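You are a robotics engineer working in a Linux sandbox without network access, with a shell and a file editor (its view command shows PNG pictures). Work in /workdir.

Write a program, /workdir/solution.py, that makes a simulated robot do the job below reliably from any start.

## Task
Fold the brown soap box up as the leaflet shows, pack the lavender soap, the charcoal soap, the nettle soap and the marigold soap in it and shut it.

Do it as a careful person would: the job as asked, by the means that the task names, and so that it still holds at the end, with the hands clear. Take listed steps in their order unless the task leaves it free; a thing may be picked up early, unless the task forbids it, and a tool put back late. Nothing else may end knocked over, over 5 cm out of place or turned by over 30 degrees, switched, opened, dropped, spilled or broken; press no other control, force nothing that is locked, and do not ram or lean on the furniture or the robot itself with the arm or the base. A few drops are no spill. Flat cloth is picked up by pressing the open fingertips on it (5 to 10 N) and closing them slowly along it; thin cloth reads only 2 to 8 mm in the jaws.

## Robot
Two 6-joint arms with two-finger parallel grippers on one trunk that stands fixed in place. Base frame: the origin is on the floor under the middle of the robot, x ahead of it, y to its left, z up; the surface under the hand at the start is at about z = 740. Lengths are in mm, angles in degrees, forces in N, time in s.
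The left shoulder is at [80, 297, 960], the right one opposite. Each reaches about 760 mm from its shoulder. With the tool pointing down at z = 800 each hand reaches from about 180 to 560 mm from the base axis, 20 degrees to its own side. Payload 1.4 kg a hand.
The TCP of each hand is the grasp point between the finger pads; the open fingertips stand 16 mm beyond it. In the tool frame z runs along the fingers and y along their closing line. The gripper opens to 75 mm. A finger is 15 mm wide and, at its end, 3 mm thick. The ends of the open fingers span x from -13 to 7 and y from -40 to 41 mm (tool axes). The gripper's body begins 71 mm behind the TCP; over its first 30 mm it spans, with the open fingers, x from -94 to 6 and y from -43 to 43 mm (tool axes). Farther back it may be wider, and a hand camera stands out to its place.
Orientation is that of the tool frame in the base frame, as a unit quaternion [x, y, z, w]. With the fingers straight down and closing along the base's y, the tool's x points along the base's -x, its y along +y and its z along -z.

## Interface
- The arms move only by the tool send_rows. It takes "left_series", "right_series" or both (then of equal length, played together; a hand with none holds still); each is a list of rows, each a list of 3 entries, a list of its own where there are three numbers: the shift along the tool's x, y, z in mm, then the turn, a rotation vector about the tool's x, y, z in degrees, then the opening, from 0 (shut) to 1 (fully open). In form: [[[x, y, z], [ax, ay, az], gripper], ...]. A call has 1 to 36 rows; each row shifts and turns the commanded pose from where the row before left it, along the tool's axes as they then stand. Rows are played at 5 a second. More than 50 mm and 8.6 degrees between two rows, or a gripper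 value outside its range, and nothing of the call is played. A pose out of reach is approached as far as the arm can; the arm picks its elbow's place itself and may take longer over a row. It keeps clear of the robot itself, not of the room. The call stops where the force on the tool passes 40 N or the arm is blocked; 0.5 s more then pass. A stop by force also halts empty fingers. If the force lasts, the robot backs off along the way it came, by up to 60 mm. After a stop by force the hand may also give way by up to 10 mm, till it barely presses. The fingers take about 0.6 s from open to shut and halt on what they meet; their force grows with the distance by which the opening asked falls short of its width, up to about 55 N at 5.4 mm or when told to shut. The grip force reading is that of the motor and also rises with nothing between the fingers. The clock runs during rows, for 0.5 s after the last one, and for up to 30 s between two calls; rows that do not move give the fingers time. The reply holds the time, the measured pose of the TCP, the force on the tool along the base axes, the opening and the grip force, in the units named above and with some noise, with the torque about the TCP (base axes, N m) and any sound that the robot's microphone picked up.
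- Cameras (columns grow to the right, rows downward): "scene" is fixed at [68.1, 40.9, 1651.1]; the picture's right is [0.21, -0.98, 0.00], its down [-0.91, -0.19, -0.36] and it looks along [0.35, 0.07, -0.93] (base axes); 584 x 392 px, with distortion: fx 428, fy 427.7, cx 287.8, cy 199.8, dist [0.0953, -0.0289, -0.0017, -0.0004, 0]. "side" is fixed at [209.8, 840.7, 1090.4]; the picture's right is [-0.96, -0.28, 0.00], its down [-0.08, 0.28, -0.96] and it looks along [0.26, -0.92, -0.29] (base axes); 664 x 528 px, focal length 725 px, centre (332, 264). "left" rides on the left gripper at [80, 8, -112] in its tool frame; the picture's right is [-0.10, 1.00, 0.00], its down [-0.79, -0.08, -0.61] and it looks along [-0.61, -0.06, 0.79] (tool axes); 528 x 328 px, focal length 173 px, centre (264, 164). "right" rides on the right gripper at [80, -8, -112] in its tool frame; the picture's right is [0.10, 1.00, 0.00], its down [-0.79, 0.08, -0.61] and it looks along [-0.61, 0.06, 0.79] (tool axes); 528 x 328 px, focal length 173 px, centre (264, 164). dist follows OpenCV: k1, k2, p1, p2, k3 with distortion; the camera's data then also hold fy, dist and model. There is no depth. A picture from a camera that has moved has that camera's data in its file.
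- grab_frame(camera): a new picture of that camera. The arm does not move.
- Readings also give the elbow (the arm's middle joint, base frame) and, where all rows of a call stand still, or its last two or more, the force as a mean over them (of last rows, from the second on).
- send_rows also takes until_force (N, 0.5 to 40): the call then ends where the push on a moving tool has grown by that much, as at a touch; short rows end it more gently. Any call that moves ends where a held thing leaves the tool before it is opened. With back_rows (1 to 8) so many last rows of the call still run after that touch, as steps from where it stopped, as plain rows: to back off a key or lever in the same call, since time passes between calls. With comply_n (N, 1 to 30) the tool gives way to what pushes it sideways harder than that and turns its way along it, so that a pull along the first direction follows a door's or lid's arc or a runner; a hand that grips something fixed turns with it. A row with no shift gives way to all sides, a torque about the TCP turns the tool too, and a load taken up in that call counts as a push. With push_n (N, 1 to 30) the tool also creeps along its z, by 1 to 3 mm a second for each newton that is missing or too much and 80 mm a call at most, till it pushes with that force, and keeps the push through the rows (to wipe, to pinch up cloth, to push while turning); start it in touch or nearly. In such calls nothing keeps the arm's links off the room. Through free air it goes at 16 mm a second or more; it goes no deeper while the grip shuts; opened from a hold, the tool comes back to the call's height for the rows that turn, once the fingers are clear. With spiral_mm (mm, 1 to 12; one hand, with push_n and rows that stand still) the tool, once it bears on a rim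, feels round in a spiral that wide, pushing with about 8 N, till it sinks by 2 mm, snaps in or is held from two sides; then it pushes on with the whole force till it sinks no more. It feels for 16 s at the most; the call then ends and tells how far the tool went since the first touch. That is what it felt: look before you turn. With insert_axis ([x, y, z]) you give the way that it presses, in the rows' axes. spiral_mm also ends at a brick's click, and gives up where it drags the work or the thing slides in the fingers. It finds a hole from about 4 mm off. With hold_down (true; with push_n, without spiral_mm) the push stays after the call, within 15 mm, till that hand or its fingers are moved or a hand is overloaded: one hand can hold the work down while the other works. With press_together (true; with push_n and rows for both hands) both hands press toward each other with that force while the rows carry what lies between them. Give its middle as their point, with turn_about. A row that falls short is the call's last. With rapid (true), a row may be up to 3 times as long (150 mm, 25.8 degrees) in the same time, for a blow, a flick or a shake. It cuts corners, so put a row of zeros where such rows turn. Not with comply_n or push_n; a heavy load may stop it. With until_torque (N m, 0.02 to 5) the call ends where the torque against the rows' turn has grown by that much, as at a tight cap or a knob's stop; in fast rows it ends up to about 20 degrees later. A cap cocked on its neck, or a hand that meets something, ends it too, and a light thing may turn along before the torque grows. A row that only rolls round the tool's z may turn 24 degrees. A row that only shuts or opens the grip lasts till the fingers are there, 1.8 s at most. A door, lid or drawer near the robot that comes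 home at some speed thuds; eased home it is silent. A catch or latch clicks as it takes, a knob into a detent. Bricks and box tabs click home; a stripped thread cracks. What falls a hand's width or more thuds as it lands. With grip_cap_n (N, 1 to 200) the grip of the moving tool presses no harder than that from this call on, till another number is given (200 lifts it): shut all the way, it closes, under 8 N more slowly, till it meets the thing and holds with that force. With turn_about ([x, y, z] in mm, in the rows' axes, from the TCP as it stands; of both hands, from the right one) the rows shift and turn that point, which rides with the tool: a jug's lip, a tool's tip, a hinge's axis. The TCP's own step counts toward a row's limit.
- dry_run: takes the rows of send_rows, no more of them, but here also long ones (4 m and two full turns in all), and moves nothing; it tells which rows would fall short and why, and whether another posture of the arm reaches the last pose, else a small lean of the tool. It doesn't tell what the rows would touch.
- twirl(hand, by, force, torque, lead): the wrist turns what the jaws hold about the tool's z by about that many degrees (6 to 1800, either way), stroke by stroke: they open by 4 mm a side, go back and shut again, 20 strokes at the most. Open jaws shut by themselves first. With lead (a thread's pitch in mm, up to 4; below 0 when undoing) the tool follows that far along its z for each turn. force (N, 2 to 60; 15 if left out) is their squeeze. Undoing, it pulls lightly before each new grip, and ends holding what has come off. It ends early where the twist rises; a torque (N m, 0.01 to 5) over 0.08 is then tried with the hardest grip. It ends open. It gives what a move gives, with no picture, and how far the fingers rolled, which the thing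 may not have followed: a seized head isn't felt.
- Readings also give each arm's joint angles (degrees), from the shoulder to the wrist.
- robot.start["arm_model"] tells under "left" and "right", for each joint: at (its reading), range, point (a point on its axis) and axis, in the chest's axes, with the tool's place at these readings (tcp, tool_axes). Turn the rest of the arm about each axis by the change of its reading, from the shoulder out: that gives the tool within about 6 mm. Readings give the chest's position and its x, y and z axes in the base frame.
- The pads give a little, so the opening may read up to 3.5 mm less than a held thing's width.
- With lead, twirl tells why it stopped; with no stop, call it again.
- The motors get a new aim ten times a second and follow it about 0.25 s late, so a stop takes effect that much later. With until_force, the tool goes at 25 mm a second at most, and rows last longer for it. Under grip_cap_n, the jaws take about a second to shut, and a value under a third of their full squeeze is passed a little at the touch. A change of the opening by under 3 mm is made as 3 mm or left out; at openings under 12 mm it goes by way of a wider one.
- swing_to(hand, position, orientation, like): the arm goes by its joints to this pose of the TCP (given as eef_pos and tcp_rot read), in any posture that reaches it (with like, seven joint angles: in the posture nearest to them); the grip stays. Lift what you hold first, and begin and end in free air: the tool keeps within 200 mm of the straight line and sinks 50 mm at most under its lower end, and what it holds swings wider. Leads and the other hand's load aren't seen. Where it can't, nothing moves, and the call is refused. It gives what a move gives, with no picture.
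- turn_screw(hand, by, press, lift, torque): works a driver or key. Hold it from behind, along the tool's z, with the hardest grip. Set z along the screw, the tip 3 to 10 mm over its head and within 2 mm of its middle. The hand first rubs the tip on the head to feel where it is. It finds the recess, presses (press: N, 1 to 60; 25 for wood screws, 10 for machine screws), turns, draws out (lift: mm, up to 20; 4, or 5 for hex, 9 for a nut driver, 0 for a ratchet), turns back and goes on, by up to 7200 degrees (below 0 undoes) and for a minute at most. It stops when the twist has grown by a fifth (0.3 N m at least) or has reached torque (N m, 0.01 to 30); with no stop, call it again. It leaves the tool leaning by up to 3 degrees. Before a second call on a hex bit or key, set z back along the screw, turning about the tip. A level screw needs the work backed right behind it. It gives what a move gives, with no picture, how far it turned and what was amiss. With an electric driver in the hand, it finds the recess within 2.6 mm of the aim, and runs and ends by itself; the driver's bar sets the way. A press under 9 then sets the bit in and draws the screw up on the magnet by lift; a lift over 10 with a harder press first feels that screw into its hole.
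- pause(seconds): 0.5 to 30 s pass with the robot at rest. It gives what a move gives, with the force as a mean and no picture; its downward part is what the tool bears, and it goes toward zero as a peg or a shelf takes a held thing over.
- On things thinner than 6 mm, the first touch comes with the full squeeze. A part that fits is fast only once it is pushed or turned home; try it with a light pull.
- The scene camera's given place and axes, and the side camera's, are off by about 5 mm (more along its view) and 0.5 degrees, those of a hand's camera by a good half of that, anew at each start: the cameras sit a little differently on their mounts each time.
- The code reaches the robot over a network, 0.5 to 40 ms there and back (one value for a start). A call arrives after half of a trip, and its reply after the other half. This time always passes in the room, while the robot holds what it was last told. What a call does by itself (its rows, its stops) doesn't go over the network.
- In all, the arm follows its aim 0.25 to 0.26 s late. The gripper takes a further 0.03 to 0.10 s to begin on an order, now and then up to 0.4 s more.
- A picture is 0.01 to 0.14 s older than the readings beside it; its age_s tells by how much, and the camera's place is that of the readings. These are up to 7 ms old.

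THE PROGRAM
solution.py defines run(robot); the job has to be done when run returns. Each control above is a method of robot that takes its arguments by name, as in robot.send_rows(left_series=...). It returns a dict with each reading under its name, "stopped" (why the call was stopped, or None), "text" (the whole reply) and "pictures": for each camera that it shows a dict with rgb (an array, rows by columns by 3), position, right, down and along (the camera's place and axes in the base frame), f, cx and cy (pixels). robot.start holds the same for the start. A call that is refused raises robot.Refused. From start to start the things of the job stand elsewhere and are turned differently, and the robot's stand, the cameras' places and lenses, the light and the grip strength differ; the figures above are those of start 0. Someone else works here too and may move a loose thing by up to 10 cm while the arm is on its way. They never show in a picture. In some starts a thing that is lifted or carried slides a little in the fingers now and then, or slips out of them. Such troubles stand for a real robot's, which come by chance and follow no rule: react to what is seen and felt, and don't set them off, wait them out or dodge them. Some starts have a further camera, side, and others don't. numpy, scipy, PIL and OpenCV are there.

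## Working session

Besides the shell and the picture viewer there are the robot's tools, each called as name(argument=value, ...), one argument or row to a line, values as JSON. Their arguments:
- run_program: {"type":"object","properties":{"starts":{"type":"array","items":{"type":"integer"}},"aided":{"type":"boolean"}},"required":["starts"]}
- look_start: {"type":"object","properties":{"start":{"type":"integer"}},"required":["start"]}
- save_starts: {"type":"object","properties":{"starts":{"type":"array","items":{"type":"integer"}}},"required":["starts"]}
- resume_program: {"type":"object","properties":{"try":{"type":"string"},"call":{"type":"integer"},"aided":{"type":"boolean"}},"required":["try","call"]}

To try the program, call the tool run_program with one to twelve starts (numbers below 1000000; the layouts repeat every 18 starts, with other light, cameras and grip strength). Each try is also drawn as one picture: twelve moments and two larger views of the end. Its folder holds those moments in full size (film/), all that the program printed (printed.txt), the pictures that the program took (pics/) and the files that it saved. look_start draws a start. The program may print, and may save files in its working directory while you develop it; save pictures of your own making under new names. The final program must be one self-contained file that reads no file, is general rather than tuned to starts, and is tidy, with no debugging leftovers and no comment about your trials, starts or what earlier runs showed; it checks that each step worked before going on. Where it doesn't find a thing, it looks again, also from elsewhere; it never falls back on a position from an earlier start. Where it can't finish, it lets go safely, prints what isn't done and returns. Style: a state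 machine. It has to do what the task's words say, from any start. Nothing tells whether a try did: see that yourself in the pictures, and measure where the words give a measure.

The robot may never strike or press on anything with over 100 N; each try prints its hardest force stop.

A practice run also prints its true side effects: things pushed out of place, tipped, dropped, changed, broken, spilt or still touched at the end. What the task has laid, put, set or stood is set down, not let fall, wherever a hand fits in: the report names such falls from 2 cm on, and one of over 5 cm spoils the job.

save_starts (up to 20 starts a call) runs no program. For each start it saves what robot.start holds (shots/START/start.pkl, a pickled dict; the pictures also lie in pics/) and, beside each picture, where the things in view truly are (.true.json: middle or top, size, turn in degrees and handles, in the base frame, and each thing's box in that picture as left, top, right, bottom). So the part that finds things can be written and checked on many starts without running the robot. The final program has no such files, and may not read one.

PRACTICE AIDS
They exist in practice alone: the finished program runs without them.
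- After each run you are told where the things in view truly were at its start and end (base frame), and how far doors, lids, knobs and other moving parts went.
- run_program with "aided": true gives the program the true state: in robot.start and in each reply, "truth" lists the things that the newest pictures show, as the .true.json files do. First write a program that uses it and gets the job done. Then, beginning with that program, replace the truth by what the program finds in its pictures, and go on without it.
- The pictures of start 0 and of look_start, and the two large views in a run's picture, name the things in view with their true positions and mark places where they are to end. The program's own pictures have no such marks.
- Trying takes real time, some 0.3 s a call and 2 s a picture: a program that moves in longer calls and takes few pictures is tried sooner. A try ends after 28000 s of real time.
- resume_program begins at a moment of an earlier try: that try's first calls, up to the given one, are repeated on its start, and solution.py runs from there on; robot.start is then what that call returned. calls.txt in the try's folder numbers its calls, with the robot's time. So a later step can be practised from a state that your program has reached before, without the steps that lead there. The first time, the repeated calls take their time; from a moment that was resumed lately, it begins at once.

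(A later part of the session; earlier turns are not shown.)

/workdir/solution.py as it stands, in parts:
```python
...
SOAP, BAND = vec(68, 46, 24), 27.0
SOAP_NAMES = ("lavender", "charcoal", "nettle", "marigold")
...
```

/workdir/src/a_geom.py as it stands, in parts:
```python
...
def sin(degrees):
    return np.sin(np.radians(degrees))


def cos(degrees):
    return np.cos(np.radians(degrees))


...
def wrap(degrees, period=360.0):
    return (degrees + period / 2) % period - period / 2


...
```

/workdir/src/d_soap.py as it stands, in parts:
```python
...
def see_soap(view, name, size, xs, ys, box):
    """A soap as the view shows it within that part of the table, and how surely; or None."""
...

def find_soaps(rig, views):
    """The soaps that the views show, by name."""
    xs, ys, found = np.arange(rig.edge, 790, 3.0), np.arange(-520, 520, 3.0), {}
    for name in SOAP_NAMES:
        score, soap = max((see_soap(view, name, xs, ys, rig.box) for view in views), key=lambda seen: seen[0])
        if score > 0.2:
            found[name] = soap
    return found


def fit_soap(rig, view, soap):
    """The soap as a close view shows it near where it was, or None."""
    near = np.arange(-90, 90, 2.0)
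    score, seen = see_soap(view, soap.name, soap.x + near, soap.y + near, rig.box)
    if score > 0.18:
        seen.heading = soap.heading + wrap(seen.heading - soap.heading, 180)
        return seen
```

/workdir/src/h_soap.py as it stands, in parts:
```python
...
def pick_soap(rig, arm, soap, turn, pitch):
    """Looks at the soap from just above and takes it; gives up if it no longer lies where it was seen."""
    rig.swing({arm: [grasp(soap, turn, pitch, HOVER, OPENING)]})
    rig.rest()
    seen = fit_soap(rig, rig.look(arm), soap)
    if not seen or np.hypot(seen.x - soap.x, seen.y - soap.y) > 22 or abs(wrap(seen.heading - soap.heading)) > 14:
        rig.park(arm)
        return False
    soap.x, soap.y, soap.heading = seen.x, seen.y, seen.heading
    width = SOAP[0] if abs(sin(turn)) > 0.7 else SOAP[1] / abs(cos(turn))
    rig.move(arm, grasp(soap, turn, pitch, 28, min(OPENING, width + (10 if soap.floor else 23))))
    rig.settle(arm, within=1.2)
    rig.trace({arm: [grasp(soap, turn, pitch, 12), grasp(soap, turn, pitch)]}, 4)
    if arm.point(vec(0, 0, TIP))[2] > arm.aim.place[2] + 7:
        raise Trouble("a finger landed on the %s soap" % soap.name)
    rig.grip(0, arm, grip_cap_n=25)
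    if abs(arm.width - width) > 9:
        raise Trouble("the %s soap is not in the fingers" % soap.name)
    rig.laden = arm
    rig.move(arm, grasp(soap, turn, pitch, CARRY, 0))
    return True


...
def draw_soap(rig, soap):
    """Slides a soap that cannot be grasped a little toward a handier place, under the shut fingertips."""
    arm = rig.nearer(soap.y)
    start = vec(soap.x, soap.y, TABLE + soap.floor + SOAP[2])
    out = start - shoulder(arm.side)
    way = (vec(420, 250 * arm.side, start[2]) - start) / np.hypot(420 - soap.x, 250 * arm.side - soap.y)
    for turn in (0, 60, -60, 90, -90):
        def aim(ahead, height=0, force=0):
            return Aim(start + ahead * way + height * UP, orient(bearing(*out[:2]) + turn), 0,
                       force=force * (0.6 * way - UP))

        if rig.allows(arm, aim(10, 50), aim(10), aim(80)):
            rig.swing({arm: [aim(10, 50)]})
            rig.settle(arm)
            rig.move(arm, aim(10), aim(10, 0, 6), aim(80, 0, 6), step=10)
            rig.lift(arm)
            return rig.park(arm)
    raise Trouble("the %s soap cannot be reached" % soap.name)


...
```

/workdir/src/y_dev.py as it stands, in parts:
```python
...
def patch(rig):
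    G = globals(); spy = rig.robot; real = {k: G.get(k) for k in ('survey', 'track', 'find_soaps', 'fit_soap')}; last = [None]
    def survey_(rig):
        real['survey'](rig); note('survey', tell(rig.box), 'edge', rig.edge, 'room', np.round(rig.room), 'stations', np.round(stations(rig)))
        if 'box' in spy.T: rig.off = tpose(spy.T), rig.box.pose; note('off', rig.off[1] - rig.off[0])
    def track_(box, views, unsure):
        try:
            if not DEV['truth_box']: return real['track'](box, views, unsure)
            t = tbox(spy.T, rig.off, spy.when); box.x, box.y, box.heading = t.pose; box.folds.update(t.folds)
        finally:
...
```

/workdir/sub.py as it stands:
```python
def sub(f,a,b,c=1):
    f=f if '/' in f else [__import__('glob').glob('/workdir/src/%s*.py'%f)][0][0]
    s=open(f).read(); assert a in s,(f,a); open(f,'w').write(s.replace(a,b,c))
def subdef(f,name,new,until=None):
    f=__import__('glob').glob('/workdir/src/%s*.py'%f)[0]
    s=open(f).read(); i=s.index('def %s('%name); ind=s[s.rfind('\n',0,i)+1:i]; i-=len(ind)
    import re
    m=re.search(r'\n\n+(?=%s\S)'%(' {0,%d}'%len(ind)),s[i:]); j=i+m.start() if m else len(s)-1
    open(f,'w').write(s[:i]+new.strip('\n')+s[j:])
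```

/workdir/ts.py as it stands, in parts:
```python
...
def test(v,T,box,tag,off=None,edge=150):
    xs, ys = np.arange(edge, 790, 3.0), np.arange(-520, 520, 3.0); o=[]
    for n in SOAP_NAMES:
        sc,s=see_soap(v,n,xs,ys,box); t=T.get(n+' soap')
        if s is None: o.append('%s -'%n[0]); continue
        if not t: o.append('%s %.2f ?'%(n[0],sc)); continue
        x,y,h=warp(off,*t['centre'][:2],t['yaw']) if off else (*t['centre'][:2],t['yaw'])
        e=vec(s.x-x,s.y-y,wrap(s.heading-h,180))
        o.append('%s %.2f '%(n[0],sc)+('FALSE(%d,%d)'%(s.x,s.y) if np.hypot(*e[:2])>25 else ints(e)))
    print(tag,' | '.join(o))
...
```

```bash
cd /workdir; export OMP_NUM_THREADS=1 OPENBLAS_NUM_THREADS=1
python3 - <<'EOF'
from sub import *
subdef('d_s','find_soaps','''
def find_soaps(rig, views):
    """The soaps that the views show, by name."""
    xs, ys, found = np.arange(rig.edge, 790, 3.0), np.arange(-520, 520, 3.0), {}
    for name in SOAP_NAMES:
        for size, least in ((FLAT, 0.2), (ON_EDGE, 0.4)):
            score, soap = max((see_soap(view, name, size, xs, ys, rig.box) for view in views), key=lambda seen: seen[0])
            if score > least:
                found[name] = soap
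                break
    return found
''')
subdef('d_s','fit_soap','''
def fit_soap(rig, view, soap):
    """The soap as a close view shows it near where it was, or None."""
    near = np.arange(-90, 90, 2.0)
    score, seen = max((see_soap(view, soap.name, size, soap.x + near, soap.y + near, rig.box) for size in (FLAT, ON_EDGE)),
                      key=lambda seen: seen[0])
    if score > 0.18:
        seen.heading = soap.heading + wrap(seen.heading - soap.heading, 180)
        return seen
''')
sub('h_','width = SOAP[0] if abs(sin(turn)) > 0.7 else SOAP[1] / abs(cos(turn))','width = soap.size[0] if abs(sin(turn)) > 0.7 else soap.size[1] / abs(cos(turn))')
sub('h_','SOAP[2])','soap.size[2])')
EOF
sed -i 's/see_soap(v,n,xs/see_soap(v,n,FLAT,xs/' ts.py
time python3 tc.py; cat src/g_fold.py | sed -n 1,140p
```

```text
0 lane 60.0 ['lav l (343,278,17)->(285,305,0)(0, 0, 0)'] | []
1 lane 0.0 ['lav l (449,282,67)->(450,285,0)(0, 0, 0)', 'net r (463,-134,-81)->(450,-210,0)(0, 0, 0)'] | ['cha l (552,321,26)->(338,43,90)(0, 180, 12)']
2 lane 0.0 ['DRAW lavender (288,74,-10)', 'DRAW charcoal (509,98,-34)'] | []
3 lane 0.0 ['lav l (303,156,-29)->(510,210,0)(0, 0, 6)', 'cha l (424,136,-69)->(520,290,0)(0, 0, 6)'] | ['lav l (510,210,0)->(398,43,90)(0, 180, 6)', 'net r (539,-258,-42)->(398,-43,90)(0, 0, 6)', 'cha l (520,290,0)->(338,43,90)(0, 180, 6)']
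4 lane 0.0 ['net r (300,-234,-16)->(485,-225,0)(0, 0, 0)'] | ['cha l (523,232,-58)->(338,43,90)(0, 180, 6)']
5 lane -10.0 [] | ['mar r (563,-293,52)->(398,-53,90)(0, 0, 18)', 'DRAW charcoal (675,161,88)']
6 lane 0.0 ['cha l (580,156,34)->(445,180,0)(0, 0, 30)'] | []
7 lane 0.0 ['lav l (310,247,22)->(350,285,0)(0, 0, 0)', 'mar r (369,-280,-81)->(355,-300,0)(0, 0, 0)'] | ['net r (212,-298,32)->(350,-380,0)(-15, -15, 0)']
8 lane -20.0 ['net r (463,-239,68)->(450,-245,0)(0, 0, 0)', 'mar r (356,-230,-67)->(355,-245,0)(0, 0, 0)'] | []
9 lane 10.0 ['net r (361,-171,-34)->(360,-170,0)(0, 0, 0)'] | ['lav l (612,245,-58)->(338,53,90)(0, 180, 41)']
10 lane 0.0 [] | []
11 lane 0.0 ['DRAW lavender (262,111,-34)', 'DRAW charcoal (363,151,-4)'] | ['net r (227,-268,84)->(290,-275,0)(270, 270, 0)']
12 lane 20.0 ['lav l (345,276,51)->(350,295,0)(0, 0, 0)'] | []
13 lane 30.0 ['cha l (476,240,45)->(455,245,0)(0, 0, 0)'] | ['net r (631,-194,-72)->(430,-280,0)(90, 90, 36)']
14 lane -10.0 [] | ['mar r (552,-249,-21)->(338,-53,90)(0, 0, 12)']
15 lane 0.0 [] | []
16 lane 0.0 ['cha l (438,132,20)->(435,180,0)(0, 0, 0)'] | []
17 lane -20.0 ['cha l (593,182,-22)->(460,190,0)(0, 0, 24)'] | ['net r (524,-224,-0)->(398,-63,90)(0, 0, 6)']


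# ---------------------------------------------------------------- folding the tray

def hold(rig, arm, u, v, force, lean=33.0, sideways=(0, 0)):
    """Holds the base down under shut fingers, the hand leaning out of the other one's way."""
    def aim(z, push=(0, 0, 0)):
        return rig.on_box((u, v, z), 0, 3, -arm.side * lean, 0, force=push)

    while u < 45 and not arm.clear(arm.command(aim(3, (*sideways, -force)))):
        u += 5
    if rig.fingertip(arm)[2] < 20:
        rig.move(arm, arm.aim.shifted(0 * UP), arm.aim.shifted(12 * UP), aim(15))
    else:
        rig.swing({arm: [aim(75)]})
    rig.move(arm, aim(3), aim(3, (*sideways, -force)), step=15)


def side_u(rig, arm):
    """Where a side wall is worked on: by its middle, unless that is too near the robot."""
    return np.clip(308 - rig.box.at((0, 110 * arm.side, 0))[0], -8, 50)


def at_side(rig, arm, angle, radius, roll, gap=30, force=0, push=0, z=0):
    """The outer fingertip under a side wall that is folded so far, bearing across it and pushing toward its crease."""
    s = arm.side
    along, across = vec(0, s * cos(angle), sin(angle)), vec(0, -s * sin(angle), cos(angle))
    return rig.on_box(vec(side_u(rig, arm), s * SIDE_V, z) + radius * along, 0, 0, -roll * s, gap,
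                      (0, s * gap / 2, TIP), force * across - push * along)


def side_polar(rig, arm):
    """The angle and the distance at which the outer fingertip stands from the side's crease."""
    _, v, z = rig.box.local(arm.point(arm.aim.point))
    return bearing(arm.side * v - SIDE_V, z), np.hypot(arm.side * v - SIDE_V, z)


def pry_side(rig, arm):
    """Presses a pad on the flat side's cut edge and takes it up; the crease keeps a little of that."""
    def aim(angle, off=0, force=0, push=0, z=0):
        return at_side(rig, arm, angle, WALL + off, 8, 46, force, push, z)

    rig.swing({arm: [aim(0, 10, z=70)]})
    rig.move(arm, aim(0, 10, z=13))
    rig.move(arm, aim(0, 8, -3), step=5)
    rig.move(arm, aim(0, 0, -3, 15), step=14)
    rig.move(arm, aim(2, 0, 2, 16), aim(18, 0, 8, 15), aim(32, 0, 9, 12), aim(34, 0, 9, 12, 6), step=10)
    if side_polar(rig, arm)[0] < 36:
        rig.move(arm, aim(36, 0, 9, 11, 15), step=10)
    rig.move(arm, aim(44, 4), aim(32, 17), step=15)


def break_side(rig, arm):
    """Gets a fingertip under the raised edge and lifts, ever harder, until the crease gives."""
    rig.move(arm, at_side(rig, arm, 20, 56, 40), at_side(rig, arm, 0, 50, 40, force=-2, z=1),
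             at_side(rig, arm, 0, 31, 40, force=-1, push=3, z=1), step=12)
    force, (angle, radius) = 7, side_polar(rig, arm)
    for _ in range(10):
        rig.move(arm, at_side(rig, arm, angle + 8, min(radius, 38) - 2, 40, 30, force, 0.3 * force), step=14)
        before, (angle, radius) = angle, side_polar(rig, arm)
        if angle > 50 or radius > 44:
            break
        force = min(force + 1.5 * (angle - before < 6), 14)
    rig.move(arm, at_side(rig, arm, angle - 6, 39, 40), at_side(rig, arm, 16, 44, 40), step=15)


def raise_side(rig, arm):
    """Folds a side wall up and presses it well over, so that it springs back to upright."""
    s, name, holder = arm.side, arm.name + " side", rig.other(arm)
    rig.unsure = {name: (-5, 125), arm.name + " front ear": (-70, 20), arm.name + " back ear": (-70, 20)}

    def aim(angle, force=0, radius=29):
        return at_side(rig, arm, angle, radius, np.interp(angle, (20, 60, 100), (40, 25, 10)), 30, force,
                       0.2 * force * (angle < 130), 3)

    if rig.box.folds[name] < 18:
        hold(rig, holder, side_u(rig, arm), -10 * s, 25, 35, (0, 6 * s))
        pry_side(rig, arm)
        rig.move(holder, holder.aim.shifted(0 * UP, force=-25 * UP))
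        break_side(rig, arm)
    else:
        rig.swing({arm: [aim(0, 0, 54).shifted(70 * UP, 30)]})
    hold(rig, holder, side_u(rig, arm), -30 * s, 20, 35)
    rig.move(arm, aim(6, 0, 48), aim(0, 0, 25), aim(30, 4, 24), step=10)
    force, (angle, radius) = 4, side_polar(rig, arm)
    for _ in range(14):
        rig.move(arm, aim(angle + 17, force, 24), step=14)
        before, (angle, radius) = angle, side_polar(rig, arm)
        if angle > 122 or radius > 42:
            break
        force = min(force + 1.5 * (angle - before < 8), 12)
    if angle > 122 and radius < 38:
        rig.trace({arm: [aim(135, 7), aim(145, 12), aim(155, 18), aim(165, 24), aim(170, 27)]}, 4)
        rig.move(arm, aim(150, 3), aim(125, 0, 32), aim(100, 0, 33), aim(62, 0, 38), step=15)
    rig.box.folds.update({name: 88, arm.name + " front ear": -35, arm.name + " back ear": -35})
    rig.lift(arm, holder)


def twist_ear(rig, arm, end, fold, least, most):
    """Pinches an ear (end is 1 at the back and -1 at the front) and turns it in about its crease."""
    s = arm.side

    def aim(angle, gap, z=16):
        heading = max(angle, least) if end > 0 else 180 - max(angle, least)
        return rig.on_box((end * (EAR_U + 35 * cos(angle)), s * (SIDE_V - 35 * sin(angle)), z), -s * heading, gap=gap)

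    start, first = max(fold, fold / 2), max(fold, least)
    rig.swing({arm: [aim(start, 60 if fold < 30 else 36, 75)]})
    rig.move(arm, aim(start, None))
    rig.settle(arm)
    rig.move(arm, aim(max(start, 0), 30), aim(first, 0))
    rig.pinch(arm)
    rig.move(arm, *[aim(angle, 0) for angle in np.linspace(first, most, 9)[1:]], step=40)
    rest = 0.535 * most
    rig.move(arm, *[aim(angle, 0) for angle in np.linspace(most, rest, 4)[1:]],
             aim(rest, 18), aim(rest, 18), aim(rest, 18, 70))


def squeeze_ear(rig, arm):
    """Runs the open fingers along the side wall, which lays the back ear against it, and squeezes both."""
    def aim(u, inner, outer, z=18):
        return rig.on_box((EAR_U + u, arm.side * (SIDE_V - (inner + outer) / 2), z), gap=inner - outer)

    rig.swing({arm: [aim(42, 22, -22, 70)]})
    rig.move(arm, aim(42, 22, -22))
    rig.move(arm, aim(10, 24, -20), aim(-6, 24, -16), aim(-18, 20, -8), aim(-26, 14, -3), step=8)
    rig.move(arm, aim(-26, 1.5, 1.5))
    rig.pinch(arm)
    rig.move(arm, aim(-26, 14, -2), aim(-18, 22, -4), aim(-6, 24, -10), aim(10, 24, -18), aim(16, 24, -20),
             aim(16, 24, -20, 70), step=12)


def fold_ear(rig, arm, end):
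    name, holder = arm.name + (" back ear" if end > 0 else " front ear"), rig.other(arm)
    fold = rig.box.folds[name]
    rig.unsure = {name: (-60, 130), arm.name + " side": (60, 110)}
    hold(rig, holder, 0, 38 * holder.side, 15)
    if end < 0:
        twist_ear(rig, arm, end, fold, 25, 162)
    else:
real	0m18.841s
user	0m17.981s
sys	0m0.726s
```

View /workdir/v/a.png

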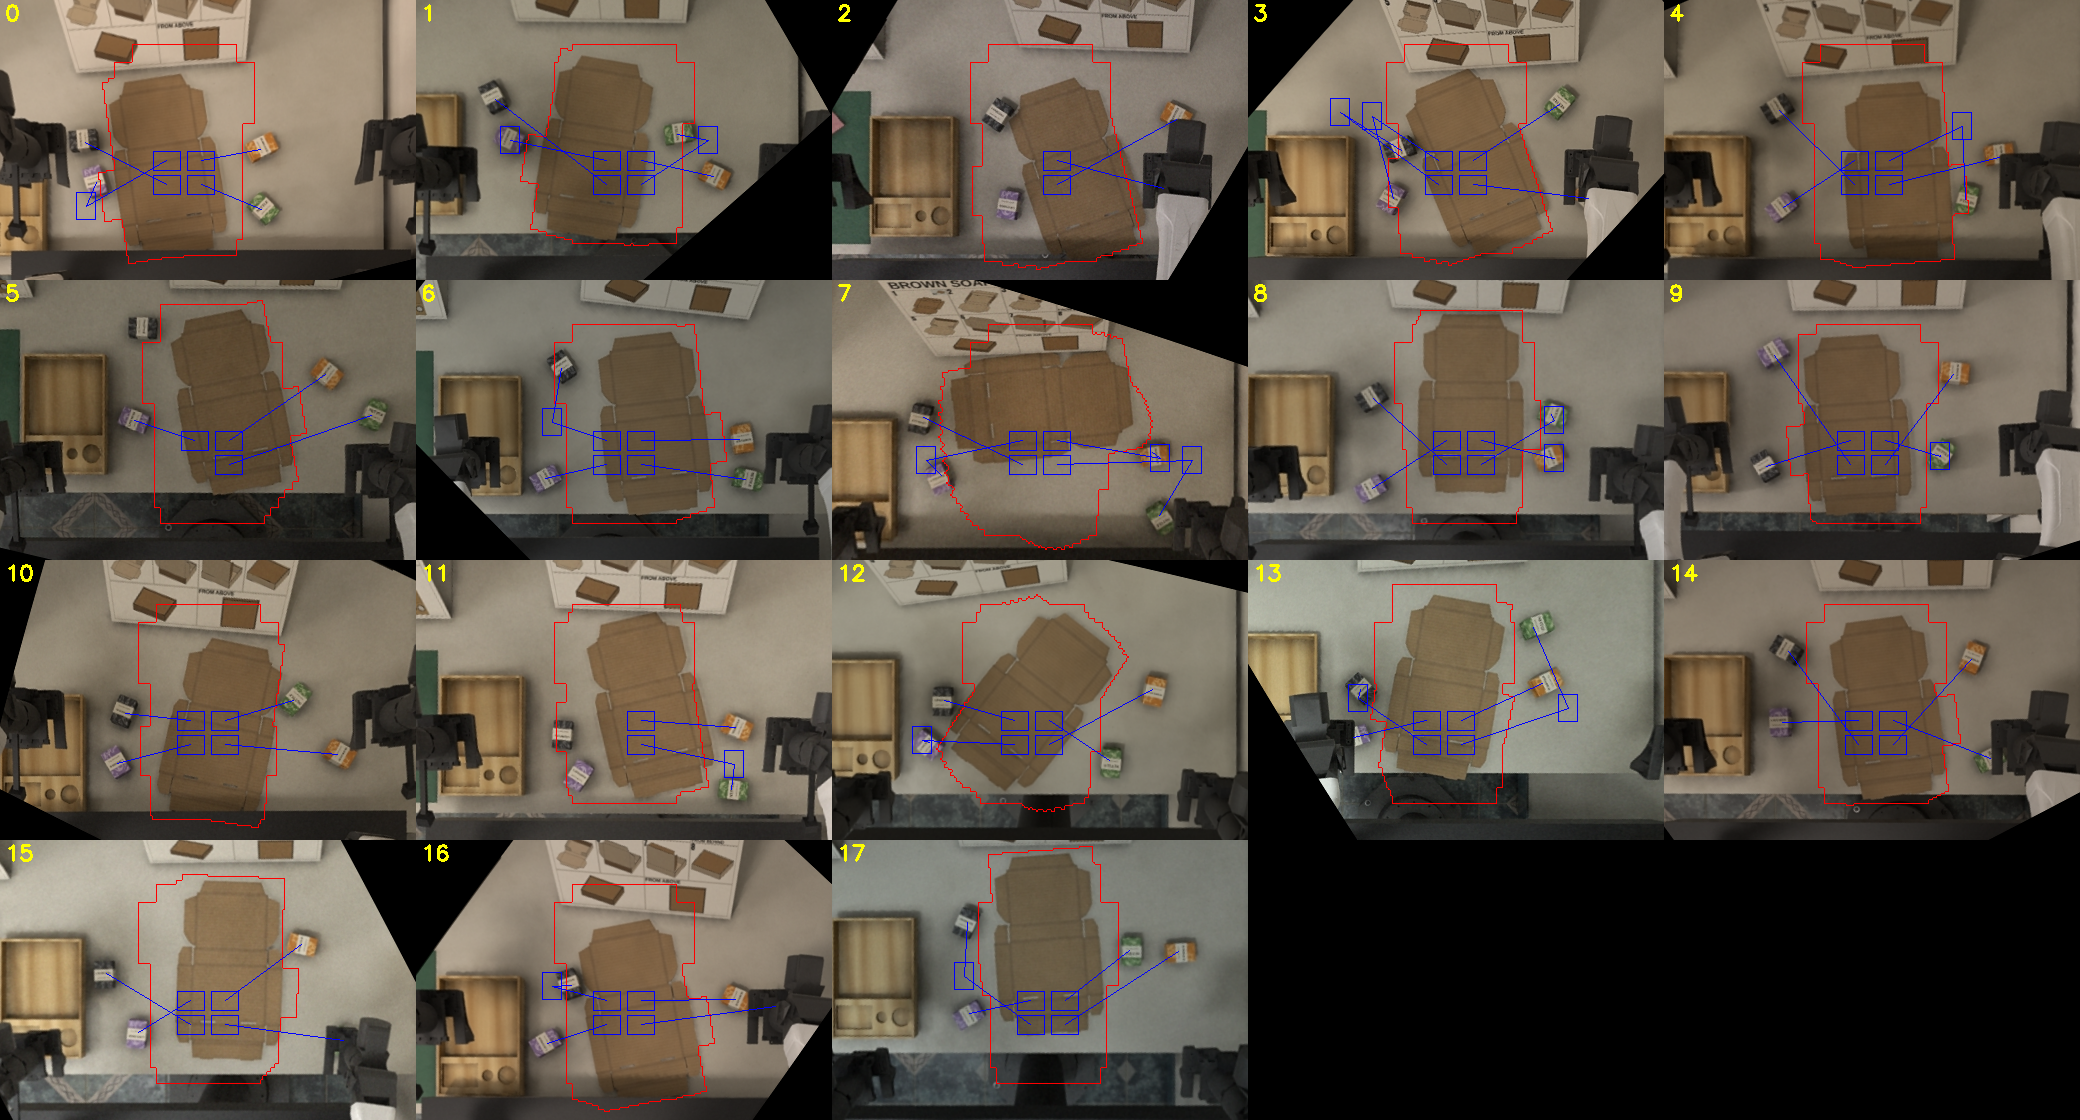

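```bash
cd /workdir; ls runs/087_start49; grep -n -i "left the tool\|TROUBLE" runs/087_*/out.txt | head -40
```

```text
calls.txt
film
film.png
keep.pkl
log.pkl
out.txt
pics
printed.txt
solution.py
verb.txt
runs/087_start22/out.txt:52:## TROUBLE 508 packing the nettle soap is not in the fingers
runs/087_start28/out.txt:14:## TROUBLE 142 raising_sides stopped in row 9 (right hand): the force on the tool passed 
runs/087_start30/out.txt:7:## TROUBLE 56 clearing a finger landed on the lavender soap
runs/087_start38/out.txt:29:## TROUBLE 348 easing_back stopped in row 7 (right hand): the force on the tool passed 
runs/087_start41/out.txt:22:## TROUBLE 228 easing_back stopped in row 7 (right hand): the force on the tool passed 
runs/087_start43/out.txt:16:## TROUBLE 139 turning a pose is out of reach
runs/087_start44/out.txt:7:## TROUBLE 57 clearing the nettle soap is not in the fingers
runs/087_start44/out.txt:49:   ! 496 ['stopped in row 1 (right hand): the held thing left the tool; ']
runs/087_start44/out.txt:50:   ! 498 ['stopped in row 4 (right hand): the held thing left the tool; ']
runs/087_start44/out.txt:55:   ! 540 ['stopped in row 4 (right hand): the held thing left the tool; ']
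runs/087_start47/out.txt:38:## TROUBLE 371 raising_front stopped in row 9 (left hand): the force on the tool passed i
runs/087_start47/out.txt:45:   ! 439 ['stopped in row 4 (left hand): the held thing left the tool; ']
runs/087_start47/out.txt:52:## TROUBLE 491 rolling_front the inner wall does not go down
runs/087_start47/out.txt:57:## TROUBLE 527 rolling_front no card between the fingers
runs/087_start47/out.txt:65:## TROUBLE 582 rolling_front stopped in row 1 (right hand): the force on the tool passed 
runs/087_start47/out.txt:70:## TROUBLE 615 rolling_front no card between the fingers
runs/087_start49/out.txt:56:   ! 555 ['stopped in row 8 (right hand): the held thing left the tool; ']
runs/087_start49/out.txt:59:## TROUBLE 558 packing stopped in row 8 (right hand): the held thing left the tool;
runs/087_start52/out.txt:10:## TROUBLE 93 raising_sides stopped in row 9 (left hand): the force on the tool passed i
runs/087_start52/out.txt:30:## TROUBLE 284 easing_back stopped in row 7 (right hand): the force on the tool passed 
runs/087_start52/out.txt:49:## TROUBLE 445 rolling_front the inner wall does not go down
runs/087_start52/out.txt:54:## TROUBLE 483 rolling_front the inner wall does not go down
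runs/087_start52/out.txt:59:## TROUBLE 521 rolling_front the inner wall does not go down
```

```bash
cd /workdir; sed -n 140,380p src/g_fold.py
```

```text
    else:
        if fold < 50:
            twist_ear(rig, arm, end, fold, 0, 120)
        squeeze_ear(rig, arm)
    rig.box.folds[name] = 88
    rig.lift(arm, holder)


def tip_tray(rig):
    """Holds the back wall down and tips the tray up by a side wall; after that the lid stands off the table."""
    arm = rig.nearer(rig.box.y)
    s, holder = arm.side, rig.other(arm)
    rig.unsure = {"back": (0, 45), "lid": (-10, 30), arm.name + " side": (60, 110)}

    def aim(tilt, gap=None, z=18, pull=0):
        place = vec(END_U, 0, 0) + rot([0, tilt, 0]) @ vec(-68, s * SIDE_V, z)
        return rig.on_box(place, 0, 23 - tilt, 0, gap, force=pull * vec(sin(tilt), 0, cos(tilt)))

    def on_back(z, force=0):
        return rig.on_box((104, -8 * s, z), 85 * s, 32, 0, 0, force=(0, 0, -force))

    rig.swing({holder: [on_back(75)], arm: [aim(0, 40, 75)]})
    rig.play({holder: holder.rows([on_back(12)]), arm: arm.rows([aim(0)])})
    rig.settle(*rig.arms)
    rig.move(holder, on_back(3), on_back(3, 27), step=15)
    rig.pinch(arm)
    rig.trace({arm: [aim(tilt, pull=4) for tilt in (12, 24, 33, 39)]}, 4)
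    rig.move(arm, aim(28), aim(14))
    rig.move(holder, on_back(3), on_back(16))
    rig.move(arm, aim(0))
    rig.grip(26, arm)
    rig.box.folds["back"] = 12
    rig.lift(arm, holder)


def raise_back(rig):
    """Gets a fingertip under a wing and stands the lid up; it springs about half way back."""
    arm = rig.nearer(rig.box.y)
    s, holder = arm.side, rig.other(arm)
    rig.unsure = {"back": (5, 70), "lid": (-10, 40), arm.name + " wing": (-10, 30)}

    def aim(angle, v, force=0):
        along, across = vec(cos(angle), 0, sin(angle)), vec(-sin(angle), 0, cos(angle))
        return rig.on_box(vec(END_U, s * v, 0) + 112 * along - 6 * across, 0, 5, -42 * s, 0, force=force * across)

    def on_base(z, force=0):
        return rig.on_box((10, 0, z), 85 * s, 28, 0, 0, force=(0, 0, -force))

    def on_table(v, z=0, force=0, inward=0):
        return rig.on_box((END_U + 112, s * v, z), 0, 5, -42 * s, 0, force=(0, -s * inward, -force))

    rig.swing({holder: [on_base(75)], arm: [on_table(146, 65)]})
    rig.play({holder: holder.rows([on_base(3), on_base(3, 22)], 15), arm: arm.rows([on_table(146, 2, 2)], 15)})
    rig.move(arm, on_table(127, 0, 2, 2), step=8)
    rig.move(arm, on_table(102, 0, 2, 2), step=3.5)
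    rig.move(arm, aim(25, 92, 1), *[aim(angle, 92, 2.5) for angle in (45, 60, 75, 90, 102)], step=15)
    rig.move(arm, aim(75, 92), aim(50, 92), aim(35, 95), aim(35, 150))
    rig.box.folds["back"] = 39
    rig.lift(arm, holder)


def front_hands(rig, force, u=15, v=37, lean=32):
    """Has the farther hand hold the base down, and gives the nearer one for the work on the front."""
    arm = rig.nearer(rig.box.y)
    rig.unsure = {"front": (-5, 100), "top": (-10, 110), "inner": (-10, 130)}
    hold(rig, rig.other(arm), u, -v * arm.side, force, lean, (-force / 5, 0))
    return arm


def front_folds(box):
    """The front wall's angle, and how far the inner wall is bent against it."""
    return box.folds["front"], box.folds["top"] + box.folds["inner"]


def front_is_locked(box):
    front, bend = front_folds(box)
    return front > 80 and bend > 135


def pry_front(rig):
    """Takes the three front panels up by their cut edge, in two goes; the weakest of their creases gives."""
    arm = front_hands(rig, 26)
    s = arm.side

    def aim(angle, off=0, push=0, rise=0, z=0):
        along, across = vec(-cos(angle), 0, sin(angle)), vec(sin(angle), 0, cos(angle))
        return rig.on_box(vec(-END_U, 20 * s, z) + (83.4 + off) * along, -90 * s, 3, 5 * s * max(0, 1 - angle / 45),
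                          OPENING, (0, -s * OPENING / 2, TIP), rise * across - push * along)

    rig.swing({arm: [aim(0, 8, z=90)]})
    rig.move(arm, aim(0, 8, z=13))
    rig.move(arm, aim(0, 5, rise=-3), step=5)
    rig.move(arm, aim(0, 0, 11, -4), step=12)
    rig.move(arm, aim(2, 0, 11, 1), aim(12, 0, 11, 2), aim(24, -1, 11, 2), aim(34, -3, 11, 2), aim(46, -7, 11, 2),
             step=12)
    rig.move(arm, aim(32, -2, 6), aim(20, 0, 2), aim(12, 12), aim(0, 10, z=4), step=15)
    rig.move(arm, aim(0, 0, 2, 0, 2), aim(12, 0, 4, 0, -12), aim(30, 0, 5, 2, -15), aim(55, 0, 4, 3, -20),
             aim(70, 0, 2, 3, -22), aim(80, 0, 0, 3, -22), step=12)
    rig.move(arm, aim(55, 0, z=-16), aim(40, 14, z=-12))
    rig.box.folds.update({"front": 22, "top": 35})
    rig.lift(arm, rig.other(arm))


def knead_front(rig):
    """Stands the inner wall up, pinches it down to the strip, and works both creases of the front wall by it."""
    arm = front_hands(rig, 26, 3, 33, 35)
    s, (front, bend) = arm.side, front_folds(rig.box)
    upright = np.clip(front + (1 if bend < 25 else 0.3) * (86 - front - bend), 8, 82)

    def at_edge(share, off=0, force=0):
        """The near pad on the cut edge, so far on the way to upright."""
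        wall, inner = front + share * (upright - front), min(86, front + bend + share * (86 - front - bend))
        place = (-END_U - WALL * cos(wall) - 46 * cos(inner) - off, 28 * s,
                 max(5, WALL * sin(wall) + 44 * sin(inner) - 17))
        return rig.on_box(place, -90 * s, 8, 0, OPENING, (0, -s * OPENING / 2, TIP),
                          (force * sin(inner), 0, force * cos(inner)))

    def aim(angle, gap=0, lean=0, lift=0, up=4, off=0):
        place = -END_U - WALL * cos(angle) - up * sin(lean) - off, 28 * s, CARD / 2 + WALL * sin(angle) + up
        slant = angle + 15 if lift > 0 else angle / 2
        return rig.on_box(place, -90 * s, 8, -lean * s, gap, force=lift * vec(sin(slant), 0, cos(slant)))

    def angle_now():
        u, _, z = rig.fingertip(arm)
        return bearing(-END_U - u, z - 5)

    rig.swing({arm: [at_edge(0, 12).shifted(60 * UP, OPENING)]})
    rig.move(arm, at_edge(0, 12), step=15)
    rig.settle(arm)
    rig.move(arm, at_edge(0, 0, 1), *[at_edge(share, 0, 3) for share in (0.3, 0.6, 1)], aim(upright, 14), step=12)
    rig.pinch(arm)
    if bend < 42:
        rig.move(arm, aim(min(upright, 45), 0, 8, -4), aim(min(upright, 25), 0, 13, -7), aim(8, 0, 18, -8), step=12)
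    force, angle = 6, max(angle_now(), 20)
    for _ in range(9):
        rig.move(arm, aim(min(angle + 18, 88), 0, np.interp(angle, (40, 70), (17, 8)), force), step=12)
        before, angle = angle, angle_now()
        if angle > 78:
            break
        force = min(force + 1.5 * (angle - before < 9), 12)
    rig.move(arm, aim(88, 0, 8, 3), aim(65, 0, 8), aim(48, 0, 4), step=15)
    rig.move(arm, aim(48, 40, off=4), aim(48, 40, off=4), aim(48, 40, up=60, off=4), step=15)
    rig.box.folds.update({"front": 42, "top": 42, "inner": 2})
    rig.lift(arm, rig.other(arm))


def roll_front(rig):
    """Stands the front wall on the ears, rolls the inner wall over them and squeezes the three together."""
    arm = front_hands(rig, 16)
    s, (front, bend) = arm.side, front_folds(rig.box)
    rolled = bend > 85

    def along(angle):
        return vec(-cos(angle), 0, sin(angle))

    def far_tip(place, gap, lean, ahead, down):
        return rig.on_box(place, -90 * s, 8, -lean * s, gap, (0, s * (gap / 2 + 1), TIP), (ahead, 0, -down))

    def pushing(wall, top, ahead=0, down=0, off=0, radius=np.interp(bend, (55, 75), (35, 25))):
        """The far fingertip on the inner wall, so far from the front wall's crest."""
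        angle = wall + max(top, bend)
        place = WALL * along(wall) + radius * along(angle) + (CARD / 2 + off) * along(angle - 90)
        return far_tip(place + (-END_U, 42 * s, CARD / 2), 44, -14, ahead, down)

    def plunging(z, force):
        """The far fingertip presses the inner wall down, the near one stands just outside the front wall."""
        u = -47 if rolled else np.interp(z, (20, 29, 38), (-47, -42, -38))
        return far_tip((u, 42 * s, z), u + 81, np.interp(z, (26, 38), (-3, -13)), 1, force)

    def astride(u, z, gap, down=0, lean=0, ahead=0, pitch=18):
        """The near pad at u outside the wall."""
        return rig.on_box((u, 42 * s, z), -90 * s, pitch, -lean * s, gap, (0, -s * gap / 2, TIP), (ahead, 0, -down))

    def at_crest(wall, ahead=0, off=0, gap=OPENING):
        return astride(-END_U - WALL * cos(wall) - 1 - off, WALL * sin(wall) - 7, gap, 0, -14, ahead, 8)

    def tip_now():
        return rig.box.local(arm.point(arm.aim.point))

    start = at_crest(front, off=13) if rolled else pushing(front, bend, off=11 + 22 * max(0, cos(front + bend)))
    rig.swing({arm: [start.shifted(55 * UP, start.gap)]})
    rig.move(arm, start, step=15)
    rig.settle(arm)
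    if rolled:
        rig.trace({arm: [at_crest(front + 8, 2), at_crest(78, 3), at_crest(89, 3), at_crest(89, 3, gap=32)]}, 5)
    else:
        rig.trace({arm: [pushing(front + 7, bend + 4, 1.5), pushing(max(64, front + 12), 54, 2.5),
                         pushing(78, 62, 2.5, 1.5), pushing(87, 73, 2.5, 3), pushing(89, 86, 2, 5)]}, 5)
        for _ in range(3):
            if tip_now()[0] < -48 and tip_now()[2] > 36:
                rig.trace({arm: [pushing(89, 86, 2.5, 3, radius=33)]}, 7)
    force, z = (5, 40) if rolled else (9, tip_now()[2])
    for _ in range(9):
        rig.move(arm, plunging(min(z, 43) - 4, force), step=40)
        before, z = z, tip_now()[2]
        if z < 21:
            break
        force = min(force + 3 * (before - z < 3), 27)
    else:
        raise Trouble("the inner wall does not go down")
    rig.move(arm, *[astride(-79, 14, 24, 3, 2, pitch=8)] * 2, astride(-81, 26, 22, 5, 18), step=40)
    rig.move(arm, astride(-76, 24, 0, 2, 18), astride(-74, 24, 0, 2, 18), step=40)
    rig.move(arm, astride(-71, 23, 0, 2, 4))
    rig.pinch(arm, grip_cap_n=14)
    rig.move(arm, astride(-71, 20, 0, 12, 4, 2), astride(-71, 20, 0, 21, 4, 3), step=15)
    press_tabs(rig, rig.other(arm))
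    rig.move(arm, astride(-71, 18, 0), astride(-84, 18, 30), astride(-84, 18, 30), astride(-84, 80, 30), step=15,
             grip_cap_n=200)
    rig.box.folds.update({"front": 89, "top": 85, "inner": 95})
    rig.lift(arm, rig.other(arm))


def press_tabs(rig, arm):
    """Presses on top of the front wall, which the other hand keeps squeezed, until the tabs click home."""
    def aim(z, force=0):
        return rig.on_box((4 - END_U, 64 * arm.side, z), 0, 0, -37 * arm.side, 0, force=(force / 12, 0, -force))

    clicks = rig.clicks
    rig.move(arm, arm.aim.shifted(0 * UP), arm.aim.shifted(55 * UP), aim(58))
    rig.settle(arm, within=1.5)
    rig.move(arm, aim(44, 4), step=6)
    for force in (12, 17, 22, 26):
        rig.move(arm, aim(42, force))
        if rig.clicks > clicks:
            break
    rig.move(arm, aim(42, 18))


def seat_front(rig):
    """Presses the top of the front wall down over each tab."""
    arm = rig.nearer(rig.box.y)

    def aim(v, z, force=0):
        return rig.on_box((3.4 - END_U, v * arm.side, z), gap=0, force=(0, 0, -force))

    rig.swing({arm: [aim(45, 80)]})
    for v in (45, -45):
        rig.move(arm, aim(v, 54))
        rig.settle(arm, within=1.5)
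        rig.move(arm, aim(v, 42, 4), aim(v, 41, 20), aim(v, 41, 20), aim(v, 42), aim(v, 54), step=10)
    rig.lift(arm)
```

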